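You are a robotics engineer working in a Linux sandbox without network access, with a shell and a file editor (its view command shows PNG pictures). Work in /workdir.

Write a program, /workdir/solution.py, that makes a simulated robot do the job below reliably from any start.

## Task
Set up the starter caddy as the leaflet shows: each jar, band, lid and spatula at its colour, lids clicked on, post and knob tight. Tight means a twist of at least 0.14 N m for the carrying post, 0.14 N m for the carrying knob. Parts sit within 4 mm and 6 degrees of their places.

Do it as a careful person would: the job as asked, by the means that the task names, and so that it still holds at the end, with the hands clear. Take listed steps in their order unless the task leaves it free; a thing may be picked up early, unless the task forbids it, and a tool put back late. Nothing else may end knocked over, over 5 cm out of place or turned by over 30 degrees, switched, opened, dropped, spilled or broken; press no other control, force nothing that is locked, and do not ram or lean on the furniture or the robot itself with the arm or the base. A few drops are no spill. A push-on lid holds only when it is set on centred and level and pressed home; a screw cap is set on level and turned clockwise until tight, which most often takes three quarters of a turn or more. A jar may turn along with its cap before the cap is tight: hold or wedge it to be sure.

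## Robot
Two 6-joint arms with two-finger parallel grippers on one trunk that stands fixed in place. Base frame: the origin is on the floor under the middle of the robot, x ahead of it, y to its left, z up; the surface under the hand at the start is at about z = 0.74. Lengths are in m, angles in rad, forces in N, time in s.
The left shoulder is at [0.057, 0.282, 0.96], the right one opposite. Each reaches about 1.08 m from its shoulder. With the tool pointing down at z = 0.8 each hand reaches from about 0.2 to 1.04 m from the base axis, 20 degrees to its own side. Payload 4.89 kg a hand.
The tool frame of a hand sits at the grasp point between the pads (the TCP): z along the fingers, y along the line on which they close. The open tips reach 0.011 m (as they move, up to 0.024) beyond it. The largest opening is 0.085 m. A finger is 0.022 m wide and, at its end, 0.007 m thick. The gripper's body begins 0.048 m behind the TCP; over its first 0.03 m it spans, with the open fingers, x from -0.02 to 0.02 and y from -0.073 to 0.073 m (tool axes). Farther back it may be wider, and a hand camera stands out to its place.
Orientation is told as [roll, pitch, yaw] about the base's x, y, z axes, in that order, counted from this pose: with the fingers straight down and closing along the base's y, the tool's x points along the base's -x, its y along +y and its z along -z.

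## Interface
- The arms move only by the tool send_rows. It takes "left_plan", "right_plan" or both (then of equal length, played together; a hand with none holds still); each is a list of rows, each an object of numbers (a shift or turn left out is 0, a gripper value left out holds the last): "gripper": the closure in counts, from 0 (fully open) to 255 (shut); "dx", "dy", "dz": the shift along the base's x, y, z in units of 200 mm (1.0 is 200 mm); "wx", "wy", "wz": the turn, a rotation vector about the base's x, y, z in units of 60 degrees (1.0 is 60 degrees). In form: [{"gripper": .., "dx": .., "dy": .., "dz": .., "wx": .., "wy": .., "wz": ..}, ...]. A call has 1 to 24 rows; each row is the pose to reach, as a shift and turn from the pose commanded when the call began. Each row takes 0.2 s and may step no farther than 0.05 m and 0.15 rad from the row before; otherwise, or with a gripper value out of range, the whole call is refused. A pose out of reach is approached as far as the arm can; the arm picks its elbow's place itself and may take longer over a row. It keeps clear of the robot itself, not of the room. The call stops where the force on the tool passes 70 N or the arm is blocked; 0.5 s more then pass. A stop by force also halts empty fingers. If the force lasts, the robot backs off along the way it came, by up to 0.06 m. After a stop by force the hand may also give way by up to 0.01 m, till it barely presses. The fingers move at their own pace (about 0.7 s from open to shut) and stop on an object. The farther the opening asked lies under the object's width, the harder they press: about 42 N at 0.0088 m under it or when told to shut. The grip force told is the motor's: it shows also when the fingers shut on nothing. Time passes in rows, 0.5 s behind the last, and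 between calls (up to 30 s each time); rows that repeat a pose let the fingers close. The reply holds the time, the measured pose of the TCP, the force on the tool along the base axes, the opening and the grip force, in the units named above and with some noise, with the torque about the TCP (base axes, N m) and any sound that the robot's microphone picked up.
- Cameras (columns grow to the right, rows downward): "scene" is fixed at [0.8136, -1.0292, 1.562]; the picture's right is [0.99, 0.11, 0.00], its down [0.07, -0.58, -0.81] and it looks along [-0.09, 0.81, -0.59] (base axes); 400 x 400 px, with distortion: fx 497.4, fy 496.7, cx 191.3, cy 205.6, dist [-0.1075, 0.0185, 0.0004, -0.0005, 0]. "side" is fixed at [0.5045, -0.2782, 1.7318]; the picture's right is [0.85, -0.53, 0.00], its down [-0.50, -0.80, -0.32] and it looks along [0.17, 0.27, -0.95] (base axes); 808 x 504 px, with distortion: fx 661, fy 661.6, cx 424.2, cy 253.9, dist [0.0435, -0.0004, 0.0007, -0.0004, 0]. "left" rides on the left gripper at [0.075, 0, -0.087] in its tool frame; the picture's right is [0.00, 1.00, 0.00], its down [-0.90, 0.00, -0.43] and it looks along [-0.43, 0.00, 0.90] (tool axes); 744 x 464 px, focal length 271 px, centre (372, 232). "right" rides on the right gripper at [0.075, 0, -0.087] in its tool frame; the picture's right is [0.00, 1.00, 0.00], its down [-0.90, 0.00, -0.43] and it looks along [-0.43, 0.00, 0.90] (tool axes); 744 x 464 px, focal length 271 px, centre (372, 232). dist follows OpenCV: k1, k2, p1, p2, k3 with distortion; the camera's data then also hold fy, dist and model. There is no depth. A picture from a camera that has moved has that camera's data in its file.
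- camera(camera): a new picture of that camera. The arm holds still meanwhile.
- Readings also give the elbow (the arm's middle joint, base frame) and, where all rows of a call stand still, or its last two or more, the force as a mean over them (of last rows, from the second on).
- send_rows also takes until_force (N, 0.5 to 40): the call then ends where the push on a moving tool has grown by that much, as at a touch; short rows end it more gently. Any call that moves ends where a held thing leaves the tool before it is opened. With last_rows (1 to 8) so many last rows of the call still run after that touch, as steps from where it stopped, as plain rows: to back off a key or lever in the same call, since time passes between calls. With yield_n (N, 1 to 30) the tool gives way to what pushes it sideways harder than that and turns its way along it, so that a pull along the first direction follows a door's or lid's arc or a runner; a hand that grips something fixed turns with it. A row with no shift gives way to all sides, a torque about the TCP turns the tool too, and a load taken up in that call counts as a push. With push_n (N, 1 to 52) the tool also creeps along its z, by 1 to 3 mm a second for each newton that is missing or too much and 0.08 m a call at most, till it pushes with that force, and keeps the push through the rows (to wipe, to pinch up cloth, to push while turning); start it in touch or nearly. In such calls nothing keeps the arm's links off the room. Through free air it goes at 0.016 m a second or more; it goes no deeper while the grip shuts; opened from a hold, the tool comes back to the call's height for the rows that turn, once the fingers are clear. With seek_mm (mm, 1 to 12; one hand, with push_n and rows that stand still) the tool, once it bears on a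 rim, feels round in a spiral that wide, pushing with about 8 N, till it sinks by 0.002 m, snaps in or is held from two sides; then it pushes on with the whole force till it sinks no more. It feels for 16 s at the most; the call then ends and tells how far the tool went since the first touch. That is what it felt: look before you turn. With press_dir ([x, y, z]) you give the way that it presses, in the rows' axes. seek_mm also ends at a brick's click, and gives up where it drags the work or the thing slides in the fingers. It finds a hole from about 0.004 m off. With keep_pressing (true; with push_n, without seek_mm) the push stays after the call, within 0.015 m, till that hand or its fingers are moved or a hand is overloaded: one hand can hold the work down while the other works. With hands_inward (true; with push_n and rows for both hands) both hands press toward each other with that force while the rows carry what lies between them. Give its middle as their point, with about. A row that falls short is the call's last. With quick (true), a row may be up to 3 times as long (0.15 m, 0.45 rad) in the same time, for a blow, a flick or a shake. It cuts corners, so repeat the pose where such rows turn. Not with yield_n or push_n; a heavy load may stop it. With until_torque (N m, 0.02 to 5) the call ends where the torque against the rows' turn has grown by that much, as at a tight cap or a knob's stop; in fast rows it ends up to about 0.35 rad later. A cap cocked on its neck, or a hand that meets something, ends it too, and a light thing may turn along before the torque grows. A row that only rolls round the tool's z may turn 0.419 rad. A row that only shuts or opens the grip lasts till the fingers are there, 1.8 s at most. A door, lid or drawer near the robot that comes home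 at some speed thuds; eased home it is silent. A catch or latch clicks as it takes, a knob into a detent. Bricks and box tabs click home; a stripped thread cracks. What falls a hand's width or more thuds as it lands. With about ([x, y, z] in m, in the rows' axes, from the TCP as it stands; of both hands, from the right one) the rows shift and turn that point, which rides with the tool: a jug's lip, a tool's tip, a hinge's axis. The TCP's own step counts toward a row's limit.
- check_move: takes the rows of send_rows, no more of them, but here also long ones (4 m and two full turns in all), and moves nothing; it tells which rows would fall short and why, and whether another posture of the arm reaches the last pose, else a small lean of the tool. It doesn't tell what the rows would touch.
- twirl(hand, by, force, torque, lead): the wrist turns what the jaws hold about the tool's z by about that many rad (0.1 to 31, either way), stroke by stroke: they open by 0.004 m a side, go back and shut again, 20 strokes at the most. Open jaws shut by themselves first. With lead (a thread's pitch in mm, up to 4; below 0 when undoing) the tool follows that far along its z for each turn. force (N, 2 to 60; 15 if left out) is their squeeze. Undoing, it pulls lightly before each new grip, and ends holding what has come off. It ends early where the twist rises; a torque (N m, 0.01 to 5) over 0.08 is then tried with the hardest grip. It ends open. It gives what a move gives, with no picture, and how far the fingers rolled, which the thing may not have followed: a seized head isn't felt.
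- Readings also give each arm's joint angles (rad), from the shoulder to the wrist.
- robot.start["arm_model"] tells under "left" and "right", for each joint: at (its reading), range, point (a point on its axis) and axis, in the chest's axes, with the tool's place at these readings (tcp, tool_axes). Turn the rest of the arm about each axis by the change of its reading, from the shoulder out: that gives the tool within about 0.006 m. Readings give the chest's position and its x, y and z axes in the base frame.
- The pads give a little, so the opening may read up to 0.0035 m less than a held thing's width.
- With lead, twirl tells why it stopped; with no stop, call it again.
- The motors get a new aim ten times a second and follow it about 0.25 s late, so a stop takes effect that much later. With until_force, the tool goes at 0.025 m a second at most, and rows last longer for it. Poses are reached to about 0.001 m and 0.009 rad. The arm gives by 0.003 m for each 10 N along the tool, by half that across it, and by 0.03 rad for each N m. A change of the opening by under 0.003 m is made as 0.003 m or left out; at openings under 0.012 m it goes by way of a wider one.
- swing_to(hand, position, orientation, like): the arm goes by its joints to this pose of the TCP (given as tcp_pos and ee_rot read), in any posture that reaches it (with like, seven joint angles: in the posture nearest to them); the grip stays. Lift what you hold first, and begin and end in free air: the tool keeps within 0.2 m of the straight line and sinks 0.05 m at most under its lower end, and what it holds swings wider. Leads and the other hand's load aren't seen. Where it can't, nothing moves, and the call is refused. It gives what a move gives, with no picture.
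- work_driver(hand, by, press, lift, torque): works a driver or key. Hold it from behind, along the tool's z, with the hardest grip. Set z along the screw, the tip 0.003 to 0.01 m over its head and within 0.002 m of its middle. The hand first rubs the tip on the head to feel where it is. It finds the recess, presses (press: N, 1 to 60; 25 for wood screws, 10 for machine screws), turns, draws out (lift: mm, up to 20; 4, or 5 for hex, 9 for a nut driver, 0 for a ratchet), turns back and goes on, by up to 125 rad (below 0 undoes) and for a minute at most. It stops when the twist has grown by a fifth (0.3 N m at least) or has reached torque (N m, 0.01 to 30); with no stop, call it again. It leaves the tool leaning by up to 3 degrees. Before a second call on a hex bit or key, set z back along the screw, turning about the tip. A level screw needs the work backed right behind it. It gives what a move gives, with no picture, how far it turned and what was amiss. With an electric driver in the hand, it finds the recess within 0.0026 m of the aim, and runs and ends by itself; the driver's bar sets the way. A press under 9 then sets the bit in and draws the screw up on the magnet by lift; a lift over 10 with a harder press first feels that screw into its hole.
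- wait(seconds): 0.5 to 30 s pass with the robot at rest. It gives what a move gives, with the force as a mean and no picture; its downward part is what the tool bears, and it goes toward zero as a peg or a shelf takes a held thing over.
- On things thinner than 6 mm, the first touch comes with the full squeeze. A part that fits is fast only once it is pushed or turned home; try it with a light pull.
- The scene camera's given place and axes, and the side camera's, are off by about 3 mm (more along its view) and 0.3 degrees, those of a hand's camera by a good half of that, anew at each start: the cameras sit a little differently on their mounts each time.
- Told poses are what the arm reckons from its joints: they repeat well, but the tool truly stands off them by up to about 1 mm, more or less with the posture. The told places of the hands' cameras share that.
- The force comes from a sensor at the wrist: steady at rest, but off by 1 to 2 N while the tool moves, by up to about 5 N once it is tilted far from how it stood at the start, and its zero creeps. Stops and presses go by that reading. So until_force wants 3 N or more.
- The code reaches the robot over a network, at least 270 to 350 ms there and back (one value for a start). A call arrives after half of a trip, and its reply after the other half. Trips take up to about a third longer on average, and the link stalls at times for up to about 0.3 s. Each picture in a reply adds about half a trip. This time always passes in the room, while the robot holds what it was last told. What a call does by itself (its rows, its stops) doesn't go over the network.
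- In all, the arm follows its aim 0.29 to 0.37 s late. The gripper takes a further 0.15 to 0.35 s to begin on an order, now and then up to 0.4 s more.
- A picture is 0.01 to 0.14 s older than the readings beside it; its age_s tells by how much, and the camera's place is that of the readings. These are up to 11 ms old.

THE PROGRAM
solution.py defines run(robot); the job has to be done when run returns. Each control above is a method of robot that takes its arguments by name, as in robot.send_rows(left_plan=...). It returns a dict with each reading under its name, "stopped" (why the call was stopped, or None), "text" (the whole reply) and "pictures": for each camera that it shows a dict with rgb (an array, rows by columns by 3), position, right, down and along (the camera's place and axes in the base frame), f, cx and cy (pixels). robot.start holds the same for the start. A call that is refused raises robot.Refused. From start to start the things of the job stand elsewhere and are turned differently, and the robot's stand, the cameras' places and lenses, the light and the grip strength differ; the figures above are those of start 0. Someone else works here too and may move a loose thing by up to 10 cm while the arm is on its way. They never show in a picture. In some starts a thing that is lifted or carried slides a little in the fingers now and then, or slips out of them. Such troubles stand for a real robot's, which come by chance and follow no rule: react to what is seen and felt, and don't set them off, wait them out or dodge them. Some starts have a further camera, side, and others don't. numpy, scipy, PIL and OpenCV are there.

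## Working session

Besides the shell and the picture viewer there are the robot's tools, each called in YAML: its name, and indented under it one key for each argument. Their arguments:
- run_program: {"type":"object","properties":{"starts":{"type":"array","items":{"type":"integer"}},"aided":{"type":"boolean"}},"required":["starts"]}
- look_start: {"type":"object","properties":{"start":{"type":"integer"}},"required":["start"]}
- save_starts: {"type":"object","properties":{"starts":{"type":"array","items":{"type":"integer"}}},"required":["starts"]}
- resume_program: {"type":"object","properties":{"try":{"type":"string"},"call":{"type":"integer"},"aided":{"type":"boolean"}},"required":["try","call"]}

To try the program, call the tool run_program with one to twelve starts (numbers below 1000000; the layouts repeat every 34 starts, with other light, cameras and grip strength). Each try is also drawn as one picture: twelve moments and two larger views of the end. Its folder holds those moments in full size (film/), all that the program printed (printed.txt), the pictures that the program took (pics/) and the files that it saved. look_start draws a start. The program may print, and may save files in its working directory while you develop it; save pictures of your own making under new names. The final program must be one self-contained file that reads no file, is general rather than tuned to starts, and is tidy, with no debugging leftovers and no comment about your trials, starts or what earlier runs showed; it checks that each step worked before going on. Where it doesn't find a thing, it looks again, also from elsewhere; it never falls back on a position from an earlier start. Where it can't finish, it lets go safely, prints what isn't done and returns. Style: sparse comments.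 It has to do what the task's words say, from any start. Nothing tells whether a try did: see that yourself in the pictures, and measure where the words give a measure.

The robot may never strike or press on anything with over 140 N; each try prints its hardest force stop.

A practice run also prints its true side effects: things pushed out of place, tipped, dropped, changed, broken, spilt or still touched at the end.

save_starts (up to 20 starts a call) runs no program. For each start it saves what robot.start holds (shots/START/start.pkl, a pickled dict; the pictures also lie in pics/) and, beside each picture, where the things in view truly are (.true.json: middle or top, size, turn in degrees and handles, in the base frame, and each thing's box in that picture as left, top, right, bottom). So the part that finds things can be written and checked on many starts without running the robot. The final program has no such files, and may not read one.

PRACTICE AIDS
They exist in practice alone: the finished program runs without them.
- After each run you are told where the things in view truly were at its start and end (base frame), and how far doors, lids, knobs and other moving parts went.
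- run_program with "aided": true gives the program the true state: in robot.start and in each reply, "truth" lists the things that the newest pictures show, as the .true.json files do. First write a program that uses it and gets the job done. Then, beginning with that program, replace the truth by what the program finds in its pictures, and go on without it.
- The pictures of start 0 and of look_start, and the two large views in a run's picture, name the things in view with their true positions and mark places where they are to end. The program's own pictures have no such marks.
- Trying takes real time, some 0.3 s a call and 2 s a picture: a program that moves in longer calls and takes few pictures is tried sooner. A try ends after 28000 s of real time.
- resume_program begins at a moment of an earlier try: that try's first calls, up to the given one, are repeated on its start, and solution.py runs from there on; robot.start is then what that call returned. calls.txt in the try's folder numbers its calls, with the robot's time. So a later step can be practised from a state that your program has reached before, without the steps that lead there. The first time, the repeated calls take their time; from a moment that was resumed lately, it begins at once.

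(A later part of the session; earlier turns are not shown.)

```bash
cd /workdir; cat src/10_base.py src/20_view.py
```

```text
"""Sets up the starter caddy: post, knob, jars, bands, lids, spatulas, pen and thermometer."""
import copy
import functools
import itertools
import math

import cv2
import numpy as np
from scipy.spatial.transform import Rotation

MM = 0.001
DEG = math.pi / 180
X, Y, Z = np.eye(3)
DOWN = np.diag([-1.0, 1.0, -1.0])
TABLE = 0.74
COLOURS = ("blue", "green", "yellow", "red")


class Trouble(Exception):
    """A step did not go as planned."""


# ---------------------------------------------------------------- geometry

def vec(*values):
    return np.array(values, float)


def length(v):
    return np.sqrt(np.einsum("...i,...i->...", v, v))


def unit(v):
    return v / (length(v)[..., None] + 1e-12)


def dot(a, b):
    return np.einsum("...i,...i->...", a, b)


def turn(vector):
    return Rotation.from_rotvec(vector).as_matrix()


def turn_between(a, b):
    return Rotation.from_matrix(b @ np.swapaxes(a, -1, -2)).as_rotvec()


def spin(angle):
    return turn(np.multiply.outer(angle, Z))


def pointing(yaw, lean=0.0):
    """Tool axes: fingers down, leaning by `lean` toward the heading `yaw`."""
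    return spin(yaw) @ turn(np.multiply.outer(-lean, Y)) @ DOWN


def align(a, b):
    """The shortest rotation that takes direction a to direction b."""
    axis = np.cross(a, b)
    return turn(unit(axis) * math.atan2(length(axis), dot(a, b)))


def heading(v):
    return np.arctan2(v[..., 1], v[..., 0])


def wrap(angle):
    return (angle + math.pi) % (2 * math.pi) - math.pi


def ramp(value, low, high):
    return np.clip((value - low) / (high - low), 0, 1)


class Pose:
    """A place and axes, or a stack of them."""

    def __init__(self, p, R=np.eye(3)):
        self.p, self.R = np.array(p, float), np.array(R, float)

    def __matmul__(self, other):
        return Pose(self.p + np.einsum("...ij,...j->...i", self.R, other.p), self.R @ other.R)

    def __getitem__(self, index):
        shape = np.broadcast_shapes(self.p.shape[:-1], self.R.shape[:-2])
        return Pose(np.broadcast_to(self.p, shape + (3,))[index], np.broadcast_to(self.R, shape + (3, 3))[index])

    def inverse(self):
        back = np.swapaxes(self.R, -1, -2)
        return Pose(-np.einsum("...ij,...j->...i", back, self.p), back)

    def apply(self, points):
        points = np.asarray(points, float)
        if points.ndim == 1:
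            return self.p + self.R @ points
        return self.p[..., None, :] + points @ np.swapaxes(self.R, -1, -2)

    def shifted(self, by):
        return Pose(self.p + by, self.R)

    def nudged(self, six):
        return self @ Pose(six[:3], turn(six[3:]))

    @staticmethod
    def stack(poses):
        return Pose([q.p for q in poses], [q.R for q in poses])


def adjust(residuals, spread, start, scale, rounds=3):
    """Robust least squares for parameters that are expected within `spread` of zero."""
    x = np.array(start, float)
    free = np.flatnonzero(spread)
    prior = 1 / spread[free] ** 2
    for _ in range(rounds):
        r = residuals(x)
        J = np.stack([(residuals(x + 1e-5 * np.eye(len(x))[k]) - r) / 1e-5 for k in free], 1)
        weight = 1 / (1 + (r / scale) ** 2) ** 2 / max(scale, 0.7) ** 2
        x[free] -= np.linalg.solve(J.T * weight @ J + np.diag(prior), J.T * weight @ r + prior * x[free])
    return x


# ---------------------------------------------------------------- the robot's body

def tip_reach(opening):
    return math.sqrt(0.05715 ** 2 - (opening / 2 - 0.0049) ** 2) - 0.032


def finger_spheres(opening):
    """Rows of x, y, z, radius in the tool frame; the pads come first."""
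    half, tip = opening / 2, tip_reach(opening)
    rows = [(x, half + 0.0035, tip - back, 0.0042) for x in (-0.0075, 0, 0.0075) for back in (0.004, 0.012, 0.022, 0.033)]
    links = [((half + 0.008, tip - 0.024, 0.006), (half + 0.021, tip - 0.046, 0.011), 0.005),
             ((half + 0.021, tip - 0.046, 0.011), (0.060, -0.088, 0.012), 0.002),
             ((half + 0.007, tip - 0.047, 0.007), (0.013, -0.085, 0.008), 0.012)]
    for first, last, wide in links:
        rows += [(x, *row) for row in np.linspace(first, last, 4) for x in (-wide, wide)]
    rows = np.array(rows)
    return np.stack([rows, rows * (1, -1, 1, 1)], 1).reshape(-1, 4)


PADS = 24
PALM = np.array([(0, y, -0.068, 0.020) for y in (-0.02, 0, 0.02)]
                + [(0.024 * math.cos(a), 0.024 * math.sin(a), -0.093, 0.015) for a in np.arange(8) * math.pi / 4])
WRIST = np.array([(0, 0, -0.12, 0.04), (0, 0, -0.15, 0.04), (0, 0, -0.18, 0.043), (0, 0, -0.21, 0.05),
                  (0.082, 0, -0.098, 0.02), (0.058, 0, -0.11, 0.018)]
                 + [(-0.044, y, z, 0.017) for y in (-0.01, 0.01) for z in (-0.092, -0.114)])


def hand_spheres(opening):
    return np.vstack([finger_spheres(opening), PALM, WRIST])


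class Links:
    """Closed-form kinematics of one arm, with the elbow up."""
    UPPER, FORE, OFFSET, WRIST, HAND = 0.425, 0.392, 0.134, 0.1, 0.242
    RADII = vec(0.062, 0.06, 0.062, 0.06, 0.06, 0.05, 0.05, 0.05, 0.055)

    def __init__(self, start, name):
        self.side = 1 if name == "left" else -1
        self.shoulder = np.array(start["chest position"]) + start["arm_model"][name]["point"][0]

    def solve(self, tool):
        """Spare reach, wrist roll, wrist bend and the centres of spheres along the arm."""
        along = tool.R[..., 2]
        centre = tool.p - self.HAND * along
        offset = centre - self.shoulder
        pan = heading(offset) + self.side * np.arcsin(np.minimum(1, self.OFFSET / length(offset[..., :2])))
        across = spin(pan)[..., 1]
        along = np.broadcast_to(along, across.shape)
        axis = unit(np.cross(along, across))
        roll = np.arctan2(dot(np.cross(axis, -tool.R[..., 0]), along), dot(axis, -tool.R[..., 0]))
        knuckle = centre - self.WRIST * axis
        wrist = knuckle + self.side * self.OFFSET * across
        line = wrist - self.shoulder
        span = length(line)
        foot = np.minimum((span ** 2 + self.UPPER ** 2 - self.FORE ** 2) / (2 * span), self.UPPER)
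        elbow = (self.shoulder + unit(line) * foot[..., None]
                 + np.cross(unit(line), across) * np.sqrt(self.UPPER ** 2 - foot ** 2)[..., None])
        spheres = [centre, centre - 0.04 * axis, knuckle, (knuckle + wrist) / 2, wrist]
        spheres += [wrist + (elbow - wrist) * share for share in (0.15, 0.3, 0.45, 0.65)]
        bend = np.maximum(np.abs(np.arcsin(dot(along, across))), -np.arcsin(axis[..., 2]))
        return self.UPPER + self.FORE - span, roll, bend, np.stack(spheres, -2)


# ---------------------------------------------------------------- pictures

class View:
    """One picture of a hand camera, with soft masks for the colours of the kit."""

    def __init__(self, picture, arm):
        self.arm, self.tool, self.opening = arm, arm.tool, arm.opening
        u, _, v = np.linalg.svd(np.array([picture[k] for k in ("right", "down", "along")], float).T)
        self.told = Pose(picture["position"], u @ v)
        self.f, self.centre = picture["f"], vec(picture["cx"], picture["cy"]) - 0.5
        self.rgb = picture["rgb"]
        self.size = np.array(self.rgb.shape[1::-1])
        self.free = np.ones(self.rgb.shape[:2], np.uint8)
        self._blank_fingers()
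        self.image = (cv2.GaussianBlur(self.rgb.astype(np.float32), (0, 0), 0.6) + 4)
        white = self._white()
        self.image /= white
        self.masks = self._masks()
        self.linear = cv2.GaussianBlur(((self.rgb.astype(np.float32) + 10) / (white + 6)) ** 2.3, (0, 0), 0.6)

    @property
    def pose(self):
        return self.told.nudged(self.arm.mount)

    def _blank_fingers(self):
        fingers = finger_spheres(self.opening)
        groups = [fingers[side::2][a:b] for side in (0, 1) for a, b in ((0, 12), (12, 20), (20, 28), (28, 36))]
        for group in groups + [PALM]:
            corners = group[:, None, :3] + np.vstack([np.eye(3), -np.eye(3)]) * group[:, None, 3:] * 1.25
            self.blank(self.pose.inverse().apply(self.tool.apply(corners.reshape(-1, 3))))
        self.free = cv2.erode(self.free, np.ones((5, 5), np.uint8), borderValue=0)

    def without(self, things):
        """The same picture with these things blanked out."""
        view = copy.copy(self)
        view.free = self.free.copy()
        for thing in things:
            for corners in thing.corners(3 * MM):
                local = self.pose.inverse().apply(thing.pose.apply(corners))
                if local[:, 2].max() > 0.02:
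                    view.blank(local)
        return view

    def blank(self, local):
        if local[:, 2].min() < 0.01:
            front, behind = local[local[:, 2] >= 0.01, None], local[local[:, 2] < 0.01]
            cuts = front + (behind - front) * ((0.01 - front[..., 2:]) / (behind - front)[..., 2:])
            local = np.vstack([front[:, 0], cuts.reshape(-1, 3)])
        pixels = self.centre + self.f * local[:, :2] / local[:, 2:]
        cv2.fillConvexPoly(self.free, cv2.convexHull(np.round(pixels).astype(np.int32)), 0)

    def _white(self):
        pixels = self.image[::5, ::5][self.free[::5, ::5] > 0]
        plain = pixels[(np.ptp(pixels, axis=1) < 0.3 * pixels.max(1)) & (pixels.max(1) < 255)]
        if len(plain) > 500:
            light = plain.sum(1)
            self.arm.whites.append(np.median(plain[light >= np.percentile(light, 60)], 0))
        return np.median(self.arm.whites or [(190, 190, 190)], 0).astype(np.float32)

    def _masks(self):
        r, g, b = np.log(self.image).transpose(2, 0, 1)
        x, y = (r - g) / 2 ** 0.5, (r + g - 2 * b) / 6 ** 0.5
        hue, vivid, light = np.degrees(np.arctan2(y, x)) % 360, np.hypot(x, y), self.image.max(2)

        def near(middle, inner, outer):
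            return ramp(np.abs(hue - middle), outer, inner)

        masks = {"red": near(32, 10, 16) * ramp(vivid, 0.42, 0.58),
                 "yellow": near(83, 8, 12) * ramp(vivid, 0.48, 0.68),
                 "green": near(165, 22, 35) * ramp(vivid, 0.17, 0.3),
                 "blue": near(245, 14, 24) * ramp(vivid, 0.25, 0.42),
                 "wood": near(65, 6, 11) * ramp(vivid, 0.2, 0.32) * ramp(vivid, 0.85, 0.68) * ramp(light, 0.3, 0.5),
                 "brown": near(44, 22, 34) * ramp(vivid, 0.05, 0.11) * ramp(vivid, 0.8, 0.65) * ramp(light, 0.8, 0.62),
                 "dough": near(72, 14, 24) * ramp(vivid, 0.03, 0.08) * ramp(vivid, 0.5, 0.38) * ramp(light, 0.4, 0.55),
                 "plain": ramp(vivid, 0.24, 0.14) * ramp(light, 0.35, 0.55),
                 "dark": ramp(light, 0.55, 0.38)}
        grey = ramp(vivid, 0.3, 0.2) * ramp(light, 0.2, 0.3)
        fine = cv2.GaussianBlur(np.abs(cv2.GaussianBlur(g, (0, 0), 0.7) - cv2.GaussianBlur(g, (0, 0), 2.0)), (0, 0), 1.2)
        masks["metal"] = ramp(fine, 0.006, 0.022) * grey * ramp(cv2.blur(masks["plain"], (13, 13)), 0.55, 0.8)
        masks["bare"] = masks["plain"] * ramp(fine, 0.035, 0.01)
        return {name: (mask * 255).astype(np.uint8) for name, mask in masks.items()}

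    def project(self, points, pose=None):
        pose = pose or self.pose
        local = (points - pose.p) @ pose.R
        return self.centre + self.f * local[..., :2] / np.maximum(local[..., 2:], 1e-4)

    def rays(self, pixels):
        flat = (pixels - self.centre) / self.f
        return unit(np.concatenate([flat, np.ones_like(flat[..., :1])], -1)) @ self.pose.R.T

    def on_level(self, pixels, height):
        rays, eye = self.rays(pixels), self.pose.p
        return eye + rays * ((height - eye[2]) / np.minimum(rays[..., 2:], -1e-3))

    def cells(self, pixels):
        index = np.clip(pixels + 0.5, 0, self.size - 1).astype(np.int32)
        return index[..., 1], index[..., 0]

    def mask_at(self, name, pixels):
        return self.masks[name][self.cells(pixels)] / np.float32(255)

    def open_at(self, pixels):
        return self.free[self.cells(pixels)] > 0

    def sample(self, pixels):
        pixels = pixels.astype(np.float32)
        return cv2.remap(self.linear, pixels[..., 0], pixels[..., 1], cv2.INTER_CUBIC, borderMode=cv2.BORDER_REPLICATE)
```

```bash
cd /workdir; cat src/25_outline.py src/30_parts.py
```

```text
# ---------------------------------------------------------------- outlines
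# A tracer takes the eye in a thing's own frame and gives points on an edge, the edge's direction,
# the way outward and a weight for each point.

def spaced(count):
    return (np.arange(count) + 0.5) / count * 2 - 1


def radial(angle):
    return np.stack([np.cos(angle), np.sin(angle), np.zeros_like(angle)], -1)


def tangent_angle(eye, radius):
    return np.arccos(np.minimum(1, radius / length(eye[:, None, :2])))


def ring(radius, height, part="all", at=(0, 0), count=16, span=1.0):
    """A circle; of a cylinder's "foot" or "top" only the arc that lies on its silhouette."""
    centre = vec(*at, height)

    def trace(eye):
        eye = eye - centre
        middle, half = heading(eye)[:, None], np.full((len(eye), 1), math.pi)
        if part != "all":
            near = (eye[:, None, 2] > 0) == (part == "foot")
            half = np.where(near, tangent_angle(eye, radius), math.pi - tangent_angle(eye, radius))
            middle = np.where(near, middle, middle + math.pi)
        out = radial(middle + half * span * spaced(count))
        return centre + radius * out, np.cross(Z, out), out, np.minimum(1, half) * np.ones(count)
    return trace


def sides(radius, low, high, count=6):
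    heights = np.tile((low + high + (high - low) * spaced(count)) / 2, 2)

    def trace(eye):
        half = tangent_angle(eye, radius)
        out = radial(heading(eye)[:, None] + half * np.repeat((-1, 1), count))
        return radius * out + heights[:, None] * Z, Z + 0 * out, out, np.minimum(1, half) * np.ones(2 * count)
    return trace


def barrel(profile, count=24):
    """The silhouette of a convex solid of revolution with (radius, height) rows."""
    radii, heights = np.array(profile).T
    angles = math.pi * spaced(count)[:, None]

    def trace(eye):
        points = heights.mean() * Z
        sight = unit(points - eye)[:, None]
        first = unit(np.cross(sight, Z + 1e-3 * X))
        out = first * np.cos(angles) + np.cross(sight, first) * np.sin(angles)
        for _ in range(2):
            best = np.argmax(length(out[..., None, :2]) * radii + out[..., 2:] * heights, -1)
            points = radial(heading(out)) * radii[best][..., None] + heights[best][..., None] * Z
            sight = unit(points - eye[:, None])
            out = unit(out - sight * dot(out, sight)[..., None])
        return points, np.cross(out, sight), out, np.ones(out.shape[:2])
    return trace


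def block(low, high, counts, flat=False, span=0.8):
    """The silhouette of a box, with `counts` points on the edges along x, y and z; `flat` for a printed patch."""
    middle, half = (vec(*low) + high) / 2, (vec(*high) - low) / 2
    rows = []
    for axis in range(3):
        along, first, second = np.roll(np.eye(3), -axis, 0)
        for a, b in itertools.product((-1, 1), repeat=2):
            if not flat or a * first[2] + b * second[2] > 0:
                rows += [(middle + half * (along * t * span + a * first + b * second), along, a * first, b * second)
                         for t in spaced(counts[axis])]
    points, along, first, second = np.array(rows).transpose(1, 0, 2)

    def trace(eye):
        back = eye[:, None] - points
        shown = ((dot(back, first) > 0) != (dot(back, second) > 0)) | flat
        out = (first + second) * (1, 1, not flat)
        return points + 0 * back, along + 0 * back, out + 0 * back, shown * (1.0 if flat else 2.0)
    return trace


def spots(*points):
    points = np.array(points, float)
    return lambda eye: (points + 0 * eye[:, None], *np.zeros((2, len(eye), len(points), 3)),
                        np.ones((len(eye), len(points))))


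def on_axis(low, high, count=5):
    return spots(*np.linspace(low, high, count)[:, None] * Z)


class Outline:
    """Edges with one colour inside and, if given, another outside; the same colour twice marks a filled area."""

    def __init__(self, tracers, inside, outside=None, weight=1.0):
        self.tracers, self.inside, self.outside, self.weight = tracers, inside, outside, weight

    def edges(self, poses, eye):
        local = np.atleast_2d(poses.inverse().apply(eye))
        points, along, out, weight = (np.concatenate(a, 1) for a in zip(*(trace(local) for trace in self.tracers)))
        normal = unit(np.cross(along, points - local[:, None]))
        normal *= np.sign(dot(normal, out))[..., None]
        return poses.apply(points), normal @ np.swapaxes(poses.R, -1, -2), weight

    def contrast(self, view, inner, outer):
        if self.inside is None and self.outside is None:
            first, second = view.linear[view.cells(inner)], view.linear[view.cells(outer)]
            return ramp(length(first - second) / length(first + second), 0.03, 0.15)
        first = view.mask_at(self.inside, inner) if self.inside else 1 - view.mask_at(self.outside, inner)
        return first * (view.mask_at(self.outside, outer) if self.outside else 1 - view.mask_at(self.inside, outer))


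def likeness(outlines, poses, views, gap=2.5 * MM):
    """How well the pictures agree with a thing at each of the poses, from 0 to 1."""
    score = 0
    for outline in outlines:
        total, seen = 0.02, 0.15
        for view in views if outline.weight else ():
            points, normal, weight = outline.edges(poses, view.pose.p)
            inner, outer = view.project(points - gap * normal), view.project(points + gap * normal)
            weight = weight * view.open_at(inner) * view.open_at(outer)
            total = total + (weight * outline.contrast(view, inner, outer)).mean(1)
            seen = seen + weight.mean(1)
        score = score + outline.weight * np.log(total / seen)
    return np.exp(score / sum(outline.weight for outline in outlines))


class Marks:
    """Edges found in one picture within `reach` pixels of where a thing's outlines should lie."""

    def __init__(self, outlines, pose, view, reach, hidden=None):
        self.view, self.expected = view, 0
        found = [np.zeros((0, 7))]
        for outline in outlines:
            if outline.inside is None or outline.inside != outline.outside:
                points, normal, weight = (a[0] for a in outline.edges(pose, view.pose.p))
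                keep = (weight > 0.3) & view.open_at(view.project(points))
                if hidden and keep.any():
                    keep[keep] = ~hidden(points[keep], view)
                if keep.any():
                    self.expected += keep.sum()
                    found.append(self._search(outline, points[keep], normal[keep], reach))
        found = np.vstack(found)
        self.points, self.pixels, self.across = pose.inverse().apply(found[:, :3]), found[:, 3:5], found[:, 5:]

    def _search(self, outline, points, normal, reach):
        view = self.view
        centres, across = view.project(points), unit((normal @ view.pose.R)[:, :2])
        steps = np.arange(-reach - 1.5, reach + 1.6, 0.5)
        line = centres[:, None] + across[:, None] * steps[:, None]
        beside = (across[:, ::-1] * (1, -1))[:, None]
        colour = sum(view.sample(line + k * beside) for k in (-1, 0, 1)) / 3
        strength = length(colour[:, 3:] - colour[:, :-3]) / np.sqrt(np.abs(colour.mean((1, 2)))[:, None] + 0.01)
        steps, line = (steps[3:] + steps[:-3])[1:-1] / 2, (line[:, 3:] + line[:, :-3])[:, 1:-1] / 2
        before, middle, after = strength[:, :-2], strength[:, 1:-1], strength[:, 2:]
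        gate = np.maximum(*(outline.contrast(view, line - k * across[:, None], line + k * across[:, None])
                            for k in (1.3, 2.5)))
        good = (middle >= before) & (middle > after) & (middle > 0.05) & (gate > 0.25) & view.open_at(line)
        merit = good * middle * gate / (1 + (steps / reach) ** 2)
        rows = np.flatnonzero(merit.max(1) > 0)
        best = rows, merit[rows].argmax(1)
        offset = steps[best[1]] + 0.25 * (after - before)[best] / (2 * middle - before - after)[best]
        return np.hstack([points[rows], centres[rows] + across[rows] * offset[:, None], across[rows]])

    def residuals(self, pose, camera=None):
        return dot(self.view.project(pose.apply(self.points), camera) - self.pixels, self.across)


def fit(outlines, pose, views, spread, hidden=None, reaches=(5, 3, 2)):
    """Moves a pose onto the edges in the pictures. Also gives the share of its outline that was found."""
    x = np.zeros(6)
    for reach in reaches:
        marks = [Marks(outlines, pose.nudged(x), view, reach, hidden) for view in views]
        cameras = [view.pose for view in views]

        def residuals(y):
            moved = pose.nudged(y)
            return np.concatenate([m.residuals(moved, camera) for m, camera in zip(marks, cameras)])

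        x = adjust(residuals, spread, x, reach / 3)
    return pose.nudged(x), (np.abs(residuals(x)) < 1).sum() / max(12, sum(m.expected for m in marks))


def calibrate(arm, outlines, pose, views):
    """Finds how a hand's camera really sits on its mount, from pictures of the base taken all round."""
    spread = vec(0.02, 0.02, 0, 0, 0, 0.1, 0.002, 0.002, 0.002, 0.004, 0.004, 0.004)
    x = np.concatenate([np.zeros(6), arm.mount])
    for reach in (8, 6, 3, 2, 2):
        marks = [Marks(outlines, pose.nudged(x[:6]), view, reach) for view in views]
        x = adjust(lambda y: np.concatenate([m.residuals(pose.nudged(y[:6]), m.view.told.nudged(y[6:])) for m in marks]),
                   spread, x, reach / 3)
        arm.mount = x[6:]
    return pose.nudged(x[:6])


# ---------------------------------------------------------------- the kit
# Each thing has its origin at its foot and z along its axis.

BASE_TOP, FLOOR_OF_WELLS, FLOOR_OF_HOLES, RACK_TOP = 0.026, 0.008, 0.006, 0.03
CORNERS = {"blue": vec(1, -1), "green": vec(-1, -1), "yellow": vec(1, 1), "red": vec(-1, 1)}
WELL, SPATULA_HOLE, PEN_HOLE, THERMOMETER_HOLE = vec(0.05, 0.042), vec(0.103, 0.042), vec(0, 0.062), vec(0, -0.062)
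KNOB_PROFILE = np.array([(16.8, 0), (17, 19), (15.8, 21.5), (14, 24), (10.7, 28), (6, 31.5)]) * MM
LEAN_OF_LEAFLETS = 30 * DEG


class Part:
    """A thing with its looks, its solid form as (radius or half sizes, low, high) rows, and its last known pose."""

    def __init__(self, kind, colour, solids, outlines, clue=None):
        self.kind, self.colour, self.solids, self.outlines, self.clue = kind, colour, solids, outlines, clue
        self.name = f"{colour} {kind}" if colour else kind
        self.height = max(high for _, _, high in solids)
        self.radius = max(np.max(size) for size, _, _ in solids)
        self.extent = max(math.hypot(np.linalg.norm(size), max(-low, high)) for size, low, high in solids)
        self.pose = None

    def corners(self, margin):
        for size, low, high in self.solids:
            outline = (np.add(size, margin) * list(CORNERS.values()) if np.ndim(size)
                       else (size + margin) * radial(math.pi * spaced(12))[:, :2])
            yield np.array([(x, y, z) for x, y in outline for z in (low, high + margin / 2)])

    def spheres(self):
        rows = []
        for size, low, high in self.solids:
            wide = np.max(size)
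            r = min(wide, 0.0055)
            circle = (wide - r) * radial(math.pi * spaced(1 if wide == r else 4 if wide < 0.012 else 10))
            rows += [(x, y, z, r) for z in np.linspace(low + r, high - r, 1 + int((high - low) / 0.014)) for x, y, _ in circle]
        return np.array(rows)

    def distance(self, points):
        local = (points - self.pose.p) @ self.pose.R
        best = np.inf
        for size, low, high in self.solids:
            up = np.abs(local[..., 2] - (low + high) / 2) - (high - low) / 2
            if np.ndim(size):
                gaps = np.abs(local[..., :2]) - size
                out = length(np.maximum(gaps, 0)) + np.minimum(gaps.max(-1), 0)
            else:
                out = length(local[..., :2]) - size
            best = np.minimum(best, np.hypot(np.maximum(out, 0), np.maximum(up, 0)) + np.minimum(np.maximum(out, up), 0))
        return best


def cylinder(radius, low, high, count=12):
    return [ring(radius, low, "foot", count=count), ring(radius, high, "top", count=count), sides(radius, low, high, 2)]


def make_base():
    labels = [Outline([block((*np.minimum(s * (0.024, 0.0725), s * (0.112, 0.0855)), BASE_TOP),
                             (*np.maximum(s * (0.024, 0.0725), s * (0.112, 0.0855)), BASE_TOP), (8, 2, 0), flat=True)], colour)
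              for colour, s in CORNERS.items()]
    wells = [ring(0.0272, BASE_TOP, at=s * WELL, count=20) for s in CORNERS.values()]
    holes = [ring(0.006, BASE_TOP, at=s * SPATULA_HOLE, count=10) for s in CORNERS.values()]
    holes += [ring(0.007, BASE_TOP, at=PEN_HOLE, count=10), ring(0.003, BASE_TOP, at=THERMOMETER_HOLE, count=6)]
    rim = block((-0.12, -0.088, 0), (0.12, 0.088, BASE_TOP), (10, 8, 0), span=0.95)
    return Part("base", None, [((0.12, 0.088), 0, BASE_TOP), (0.004, 0, 0.04)],
                labels + [Outline([rim], None, "plain"), Outline(wells, None, weight=0), Outline(holes, None, weight=0)])


def make_rack():
    rim = block((-0.0285, -0.152, 0), (0.0285, 0.152, RACK_TOP), (4, 14, 1), span=0.9)
    return Part("rack", None, [((0.0285, 0.152), 0, RACK_TOP)], [Outline([rim], "brown", "plain")])


def make_leaflet():
    discs = [Outline([ring(0.011, 0, at=(0.101, -0.1045) + s * (0.0195, 0.017), count=8)], colour) for colour, s in CORNERS.items()]
    return Part("leaflet", None, [((0.21, 0.1515), -0.17, 0)], discs)


def make_jar(colour):
    sleeve = [ring(0.0264, 0, "foot"), sides(0.0262, 0.003, 0.036, 4)]
    return Part("jar", colour, [(0.02625, 0, 0.04), (0.024, 0.04, 0.078)],
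                [Outline(sleeve, colour, weight=2), Outline([ring(0.0235, 0.0392, "foot", span=0.8)], None, colour),
                 Outline([on_axis(0.045, 0.06, 3)], "dough", "dough")], (colour, 0.012, 0.05))


def make_band(colour):
    hole = [ring(0.0248, 0.009, "foot", count=8, span=0.6), ring(0.0242, 0, "top", count=8, span=0.6)]
    return Part("band", colour, [(0.029, 0, 0.012)],
                [Outline(cylinder(0.029, -0.0005, 0.009), colour), Outline(hole, None, colour)], (colour, 0.006, 0.05))


def make_lid(colour):
    return Part("lid", colour, [(0.0275, 0, 0.016)],
                [Outline(cylinder(0.0275, 0, 0.0132), colour, weight=2), Outline([on_axis(0.004, 0.012, 3)], colour, colour)],
                (colour, 0.008, 0.04))


def make_knob():
    return Part("knob", None, [(0.017, 0, 0.032)],
                [Outline([barrel(KNOB_PROFILE)], "brown", weight=2), Outline([on_axis(0.006, 0.024, 3)], "brown", "brown"),
                 Outline([barrel(KNOB_PROFILE)], "brown", "plain")], ("brown", 0.015, 0.025))


def make_post():
    return Part("post", None, [(0.011, 0, 0.124), (0.004, 0.124, 0.136)],
                [Outline([sides(0.0109, 0.03, 0.12, 12), ring(0.0109, 0.122, "top", count=8)], "brown"),
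                 Outline([on_axis(0.04, 0.11)], "brown", "brown")], ("brown", 0.09, 0.015))


def make_spatula(colour):
    blade = [block((-0.0098, -0.0027, 0.1), (0.0098, 0.0027, 0.126), (0, 0, 6)),
             block((-0.0077, -0.0027, 0.05), (0.0077, 0.0027, 0.1285), (3, 0, 0))]
    return Part("spatula", colour, [(0.0055, 0, 0.096), ((0.011, 0.003), 0.09, 0.132)],
                [Outline(blade, colour, weight=0), Outline([sides(0.0055, 0.03, 0.088, 8)], None, weight=0),
                 Outline([on_axis(0.1, 0.124)], colour, colour, 2), Outline([on_axis(0.04, 0.08)], "wood", "wood")],
                (colour, 0.112, 0.008))


def make_pen():
    return Part("pen", None, [(0.0065, 0, 0.084), (0.007, 0.084, 0.128)],
                [Outline([sides(0.0071, 0.086, 0.118, 8), ring(0.0071, 0.1215, "top", count=6)], "dark"),
                 Outline([sides(0.0066, 0.03, 0.078, 8)], None, weight=0.5),
                 Outline([on_axis(0.09, 0.118)], "dark", "dark"), Outline([on_axis(0.04, 0.075)], "plain", "plain")],
                ("dark", 0.104, 0.008))


def make_thermometer():
    return Part("thermometer", None, [(0.0025, 0, 0.1), (0.018, 0.1, 0.11)],
                [Outline(cylinder(0.018, 0.1, 0.109), None, weight=2), Outline([sides(0.0023, 0.01, 0.088, 12)], None),
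                 Outline([on_axis(0.008, 0.085, 8)], "metal", "metal"), Outline([on_axis(0.1, 0.108, 2)], "plain", "plain", 0.5),
                 Outline([sides(0.011, 0.005, 0.08, 4)], "bare", "bare", 0.5)],
                ("metal", 0.05, 0.004))
```

```bash
cd /workdir; cat src/35_find.py src/40_world.py
```

```text
# ---------------------------------------------------------------- finding things

WORK_AREA = vec(0.2, -0.62), vec(1.2, 0.62)
ON_TABLE = vec(0.01, 0.01, 0, 0, 0, 0.1)
LYING = vec(0.001, 0.005, 0.005, 0.05, 0.01, 0)


def grid(low, high, step, height=TABLE):
    xs, ys = np.arange(low[0], high[0] + 1e-6, step), np.arange(low[1], high[1] + 1e-6, step)
    return np.stack([*np.meshgrid(xs, ys), np.full((len(ys), len(xs)), height)], -1)


def coverage(views, mask, points):
    """How much the pictures show of one colour at these points."""
    total, seen = 0, 0.5
    for view in views:
        pixels = view.project(points)
        shown = view.open_at(pixels)
        total, seen = total + shown * view.mask_at(mask, pixels), seen + shown
    return total / seen


def promising(views, mask, area, height, size, step, most, allowed=None):
    """The places at one height where a patch of a colour and size stands out most."""
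    cells = grid(*area, step, height)
    share, wide = coverage(views, mask, cells), int(size / step) // 2 * 2 + 1
    share = (cv2.blur(share, (wide, wide)) - 0.7 * cv2.blur(share, (2 * wide + 5, 2 * wide + 5))).ravel()
    cells = cells.reshape(-1, 3)[np.argsort(-share)[:min((share > 0.02).sum(), 8 * most)]]
    return (cells[allowed(cells)] if allowed else cells)[:most]


def crossed(places, rotations, anchor=0.0):
    """Every rotation at every place, which lies on the thing's axis at the height `anchor`."""
    rotations = np.tile(rotations, (len(places), 1, 1)).reshape(-1, 3, 3)
    return Pose(np.repeat(places, len(rotations) // max(1, len(places)), 0) - anchor * rotations[:, :, 2], rotations)


def scores_of(part, poses, views, gap=2.5 * MM, outlines=None):
    return np.concatenate([np.zeros(0)] + [likeness(outlines or part.outlines, poses[k:k + 2000], views, gap)
                                           for k in range(0, len(poses.p), 2000)])


def best_of(part, poses, views, gap=2.5 * MM):
    scores = scores_of(part, poses, views, gap)
    return (poses[scores.argmax()], scores.max()) if len(scores) else (None, 0.0)


def around(pose, span, step, turns=(0.0,), anchor=0.0):
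    middle = pose.apply(anchor * Z)
    return crossed(grid(middle - span, middle + span, step, middle[2]).reshape(-1, 3), spin(np.array(turns)) @ pose.R, anchor)


def seeing(views, points):
    return [view for view in views if view.open_at(view.project(np.atleast_2d(points))).any()]


def find_base(base, views, area=WORK_AREA):
    places = promising(views, "wood", area, TABLE + BASE_TOP, 0.17, 8 * MM, 60) - BASE_TOP * Z
    pose, score = best_of(base, crossed(places, spin(np.arange(0, 360, 5) * DEG)), views, 5 * MM)
    if pose:
        pose, score = best_of(base, around(pose, 8 * MM, 2 * MM, np.arange(-4, 5) * DEG), views)
    return pose, score


def find_standing(part, views, area, allowed=None, floor=TABLE, axes=np.eye(3)):
    mask, anchor, size = part.clue
    places = promising(views, mask, area, floor + anchor, size, 3 * MM if size < 0.02 else 4 * MM, 900, allowed)
    pose, score = best_of(part, crossed(places, axes, anchor), seeing(views, places))
    return best_of(part, around(pose, 3 * MM, 1.5 * MM), views) if pose else (None, 0.0)


def find_lying(part, views, area, room):
    """The likeliest poses of a thing on its side, best first; `room` gives the distance to other things."""
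    mask, anchor, size = part.clue
    anchor, spheres = min(anchor, part.height * 0.85), part.spheres()
    rests = [(part.solids[0][0], 0.0)]
    if part.kind == "thermometer":
        rests = [(0.0095, 9.3 * DEG), (0.0158, 2.5 * DEG)]
    found = []
    for height, slope in rests:
        places = promising(views, mask, area, TABLE + height, min(size, 0.03), 3 * MM, 700, lambda at: room(at) > 0)
        chosen = seeing(views, places)
        poses = crossed(places, spin(np.arange(0, 360, 6) * DEG) @ turn((math.pi / 2 - slope) * Y), anchor)
        filled = [outline for outline in part.outlines if outline.inside and outline.inside == outline.outside]
        poses = poses[np.argsort(-scores_of(part, poses, chosen, outlines=filled[:1]))[:5000]]
        poses = poses[(room(poses.apply(spheres[:, :3])) - spheres[:, 3]).min(1, initial=1) > -2 * MM]
        scores = scores_of(part, poses, chosen)
        for _ in range(5):
            if scores.max(initial=0) > 0:
                pose = poses[scores.argmax()]
                scores[(length(poses.p - pose.p) < 0.015) & (poses.R[:, :, 2] @ pose.R[:, 2] > 0.95)] = 0
                for span, step, wide in ((9 * MM, 3 * MM, 3 * DEG), (2 * MM, MM, DEG)):
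                    pose, score = best_of(part, around(pose, span, step, np.arange(-2, 3) * wide, anchor), chosen, 1.5 * MM)
                if (room(pose.apply(spheres[:, :3])) - spheres[:, 3]).min() > -3 * MM:
                    found.append((pose, score))
    return sorted(found, key=lambda row: -row[1])


def raised_points(views):
    """Textured spots that two pictures agree on, in space."""
    sift, features = cv2.SIFT_create(1200, contrastThreshold=0.02), []
    for view in views:
        keys, looks = sift.detectAndCompute(cv2.cvtColor(view.rgb, cv2.COLOR_RGB2GRAY), view.free)
        if len(keys) > 10:
            features.append((view.pose.p, view.rays(np.array([key.pt for key in keys])), unit(np.sqrt(looks))))
    points = [np.zeros((0, 3))]
    for (eye, rays, looks), (other_eye, other_rays, other_looks) in itertools.combinations(features, 2):
        apart = other_eye - eye
        alike = (np.abs(unit(np.cross(rays, apart)) @ other_rays.T) < 0.012) * (looks @ other_looks.T)
        match, best = alike.argmax(1), alike.max(1)
        alike[np.arange(len(match)), match] = 0
        cos = dot(rays, other_rays[match])
        depth = (rays @ apart - cos * (other_rays[match] @ apart)) / (1 - cos ** 2 + 1e-9)
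        good = (best > 0.88) & (1 - best < 0.7 * (1 - alike.max(1))) & (cos < 0.99) & (depth > 0.08)
        points.append((eye + rays * depth[:, None])[good])
    points = np.vstack(points)
    return points[(points[:, 2] > TABLE + 0.035) & (points[:, 2] < TABLE + 0.3)]


def leaning_plane(points, headings):
    """The leaflet's plane with the most points on it (x along its foot, y up its face), and those points' x."""
    backward = radial(headings)
    depth = backward @ points.T - (points[:, 2] - TABLE) * math.tan(LEAN_OF_LEAFLETS)
    votes = np.array([np.histogram(row, 500, (0, 2))[0] for row in depth], np.float32)
    way, step = np.unravel_index(cv2.blur(votes, (3, 1)).argmax(), votes.shape)
    plane = Pose(backward[way] * (step + 0.5) * 0.004 + TABLE * Z,
                 spin(headings[way] - math.pi / 2) @ turn((math.pi / 2 - LEAN_OF_LEAFLETS) * X))

    def moved(x):
        return Pose(plane.p + x[0] * backward[way], spin(x[1]) @ plane.R)

    plane = moved(adjust(lambda x: moved(x).inverse().apply(points)[:, 2] / MM, vec(0.02, 0.03), np.zeros(2), 4, 5))
    local = plane.inverse().apply(points)
    return plane @ Pose(0.1515 * Y), local[np.abs(local[:, 2]) < 0.006, 0]


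def find_leaflets(views):
    """The caddy's leaflet, placed by its coloured top view, and any other that stands in line with it."""
    points = raised_points(views)
    plane, spread = leaning_plane(points, np.arange(-90, 91) * DEG)
    if len(spread) < 25:
        return []
    first = make_leaflet()
    first.pose, _ = best_of(first, plane @ Pose(np.outer(np.median(spread) + np.arange(-0.2, 0.2, 0.002), X)), views)
    leaflets, local = [first], first.pose.inverse().apply(points)
    for side in (-1, 1):
        beside = points[(side * local[:, 0] > 0.24) & (np.abs(local[:, 2]) < 0.15)]
        plane, spread = leaning_plane(beside, heading(-first.pose.R[:, 2]) + np.arange(-12, 13) * DEG)
        if len(spread) >= 8:
            leaflets.append(make_leaflet())
            leaflets[-1].pose = plane @ Pose((np.sort(spread * side)[1] + 0.17) * side * X)
    return leaflets


# ---------------------------------------------------------------- what stands where

class Seat:
    """Where a part's foot ends on the base, and the height at which it goes in."""

    def __init__(self, at, floor, mouth):
        self.place, self.mouth, self.depth = vec(*at, floor), mouth, mouth - floor


class World:
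    def __init__(self):
        self.base, self.rack = make_base(), make_rack()
        self.post, self.knob, self.pen, self.thermometer = make_post(), make_knob(), make_pen(), make_thermometer()
        self.jars, self.bands, self.lids, self.spatulas = (
            {colour: make(colour) for colour in COLOURS} for make in (make_jar, make_band, make_lid, make_spatula))
        self.parts = [self.post, self.knob, *self.jars.values(), *self.bands.values(), *self.lids.values(),
                      *self.spatulas.values(), self.pen, self.thermometer]
        self.scenery, self.seated = [], {}
        self.seats = {self.post: Seat((0, 0), BASE_TOP + 0.005, 0.04), self.knob: Seat((0, 0), 0.155, 0.162),
                      self.pen: Seat(PEN_HOLE, FLOOR_OF_HOLES, BASE_TOP),
                      self.thermometer: Seat(THERMOMETER_HOLE, FLOOR_OF_HOLES, BASE_TOP)}
        for colour, corner in CORNERS.items():
            self.seats[self.jars[colour]] = Seat(corner * WELL, FLOOR_OF_WELLS, BASE_TOP)
            self.seats[self.bands[colour]] = Seat(corner * WELL, FLOOR_OF_WELLS + 0.04, FLOOR_OF_WELLS + 0.078)
            self.seats[self.lids[colour]] = Seat(corner * WELL, FLOOR_OF_WELLS + 0.066, FLOOR_OF_WELLS + 0.078)
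            self.seats[self.spatulas[colour]] = Seat(corner * SPATULA_HOLE, FLOOR_OF_HOLES, BASE_TOP)

    def goal(self, part):
        return self.base.pose @ Pose(self.seats[part].place)

    def set_base(self, pose):
        self.base.pose = pose
        for part, local in self.seated.items():
            part.pose = pose @ local

    def sunk(self, part):
        """How far a part has to rise to be out of its hole."""
        if upright(part.pose) and self.rack.distance(part.pose.p + 0.002 * Z) < 0:
            return RACK_TOP - FLOOR_OF_HOLES
        if upright(part.pose) and length((part.pose.p - self.goal(part).p)[:2]) < 0.01:
            return max(0, TABLE + self.seats[part].mouth - part.pose.p[2])
        return max(0, TABLE + BASE_TOP - part.pose.p[2]) if self.base.distance(part.pose.p) < 0 else 0.0

    def things(self, skip=()):
        return [thing for thing in [self.base, self.rack, *self.parts, *self.scenery] if thing.pose and thing not in skip]

    def distance(self, points, skip=(), within=0.1):
        """How far each point is from the nearest thing, up to `within`."""
        flat = points.reshape(-1, 3)
        best = np.broadcast_to(within, points.shape[:-1]).flatten()
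        low, high = (flat - best[:, None]).min(0, initial=9), (flat + best[:, None]).max(0, initial=-9)
        for thing in self.things(skip):
            if (thing.pose.p + thing.extent > low).all() and (thing.pose.p - thing.extent < high).all():
                near = np.flatnonzero(length(flat - thing.pose.p) < thing.extent + best)
                best[near] = np.minimum(best[near], thing.distance(flat[near]))
        return best.reshape(points.shape[:-1])

    def hiding(self, *skip):
        """A test for points that other things hide from a camera."""
        def hidden(points, view):
            steps = np.arange(0.004, 0.2, 0.006)[:, None, None]
            line = points + np.minimum(steps, length(view.pose.p - points)[:, None]) * unit(view.pose.p - points)
            return (self.distance(line, skip + (*self.bands.values(),), 0.01) < 0.0015).any(0)
        return hidden

    def vacant(self, part, margin=0.002):
        return lambda places: self.distance(places, (part,), 0.05) > margin

    def refine(self, part, pose, views, spread=ON_TABLE):
        return fit(part.outlines, pose, seeing(views, pose.apply(np.outer((0, 0.5, 1), Z) * part.height)), spread,
                   self.hiding(part))

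    def find_rack(self, views):
        tops = [find_standing(part, views, WORK_AREA, self.vacant(part), TABLE + FLOOR_OF_HOLES) for part in self.spatulas.values()]
        tops = np.array([pose.p for pose, score in tops if score > 0.5]).reshape(-1, 3)
        lines = [(np.sum(np.abs(np.cross(tops - a, unit(b - a))[:, 2]) < 0.008) + length(b - a), a, unit(b - a))
                 for a, b in itertools.combinations(tops, 2)]
        if not lines:
            return
        _, middle, along = max(lines, key=lambda row: row[0])
        axes = spin(heading(along) - math.pi / 2)
        if (middle - self.base.pose.p) @ axes[:, 0] < 0:
            axes = spin(math.pi) @ axes
        places = middle - FLOOR_OF_HOLES * Z + np.outer(np.arange(-0.16, 0.16, 0.002), along)
        pose, score = best_of(self.rack, crossed(places, axes), views)
        if score > 0.2:
            self.rack.pose, _ = self.refine(self.rack, pose, views)

    def in_rack(self, part, views):
        slots = self.rack.pose @ Pose(grid((-0.002, -0.14), (0.002, 0.14), 2 * MM, FLOOR_OF_HOLES).reshape(-1, 3))
        others = [other.pose.p for other in self.parts if other.pose and other is not part]
        slots = slots[length(slots.p[:, None] - np.reshape(others, (-1, 3))).min(1, initial=1) > 0.025]
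        return best_of(part, slots, views, 1.5 * MM if part is self.thermometer else 2.5 * MM)

    def find_all(self, views):
        if self.rack.pose is None:
            self.find_rack(views)
        if self.rack.pose is None:
            return
        for part in [*self.spatulas.values(), self.post, self.pen]:
            if part.pose is None:
                pose, score = self.in_rack(part, views)
                dbg('found', part.name, round(score, 2))  #DBG
                if score > 0.4:
                    part.pose, _ = self.refine(part, pose, views, ON_TABLE * (1, 1, 0, 0, 0, 0))
        for part in [*self.jars.values(), *self.bands.values(), *self.lids.values(), self.knob]:
            if part.pose is None:
                vacant = self.vacant(part, 0.6 * part.radius)
                pose, score = find_standing(part, views, WORK_AREA,
                                            lambda places: vacant(places) & (self.rack.pose.inverse().apply(places)[:, 0] < 0))
                dbg('found', part.name, round(score, 2))  #DBG
                if score > 0.33:
                    part.pose, _ = self.refine(part, pose, views)
```

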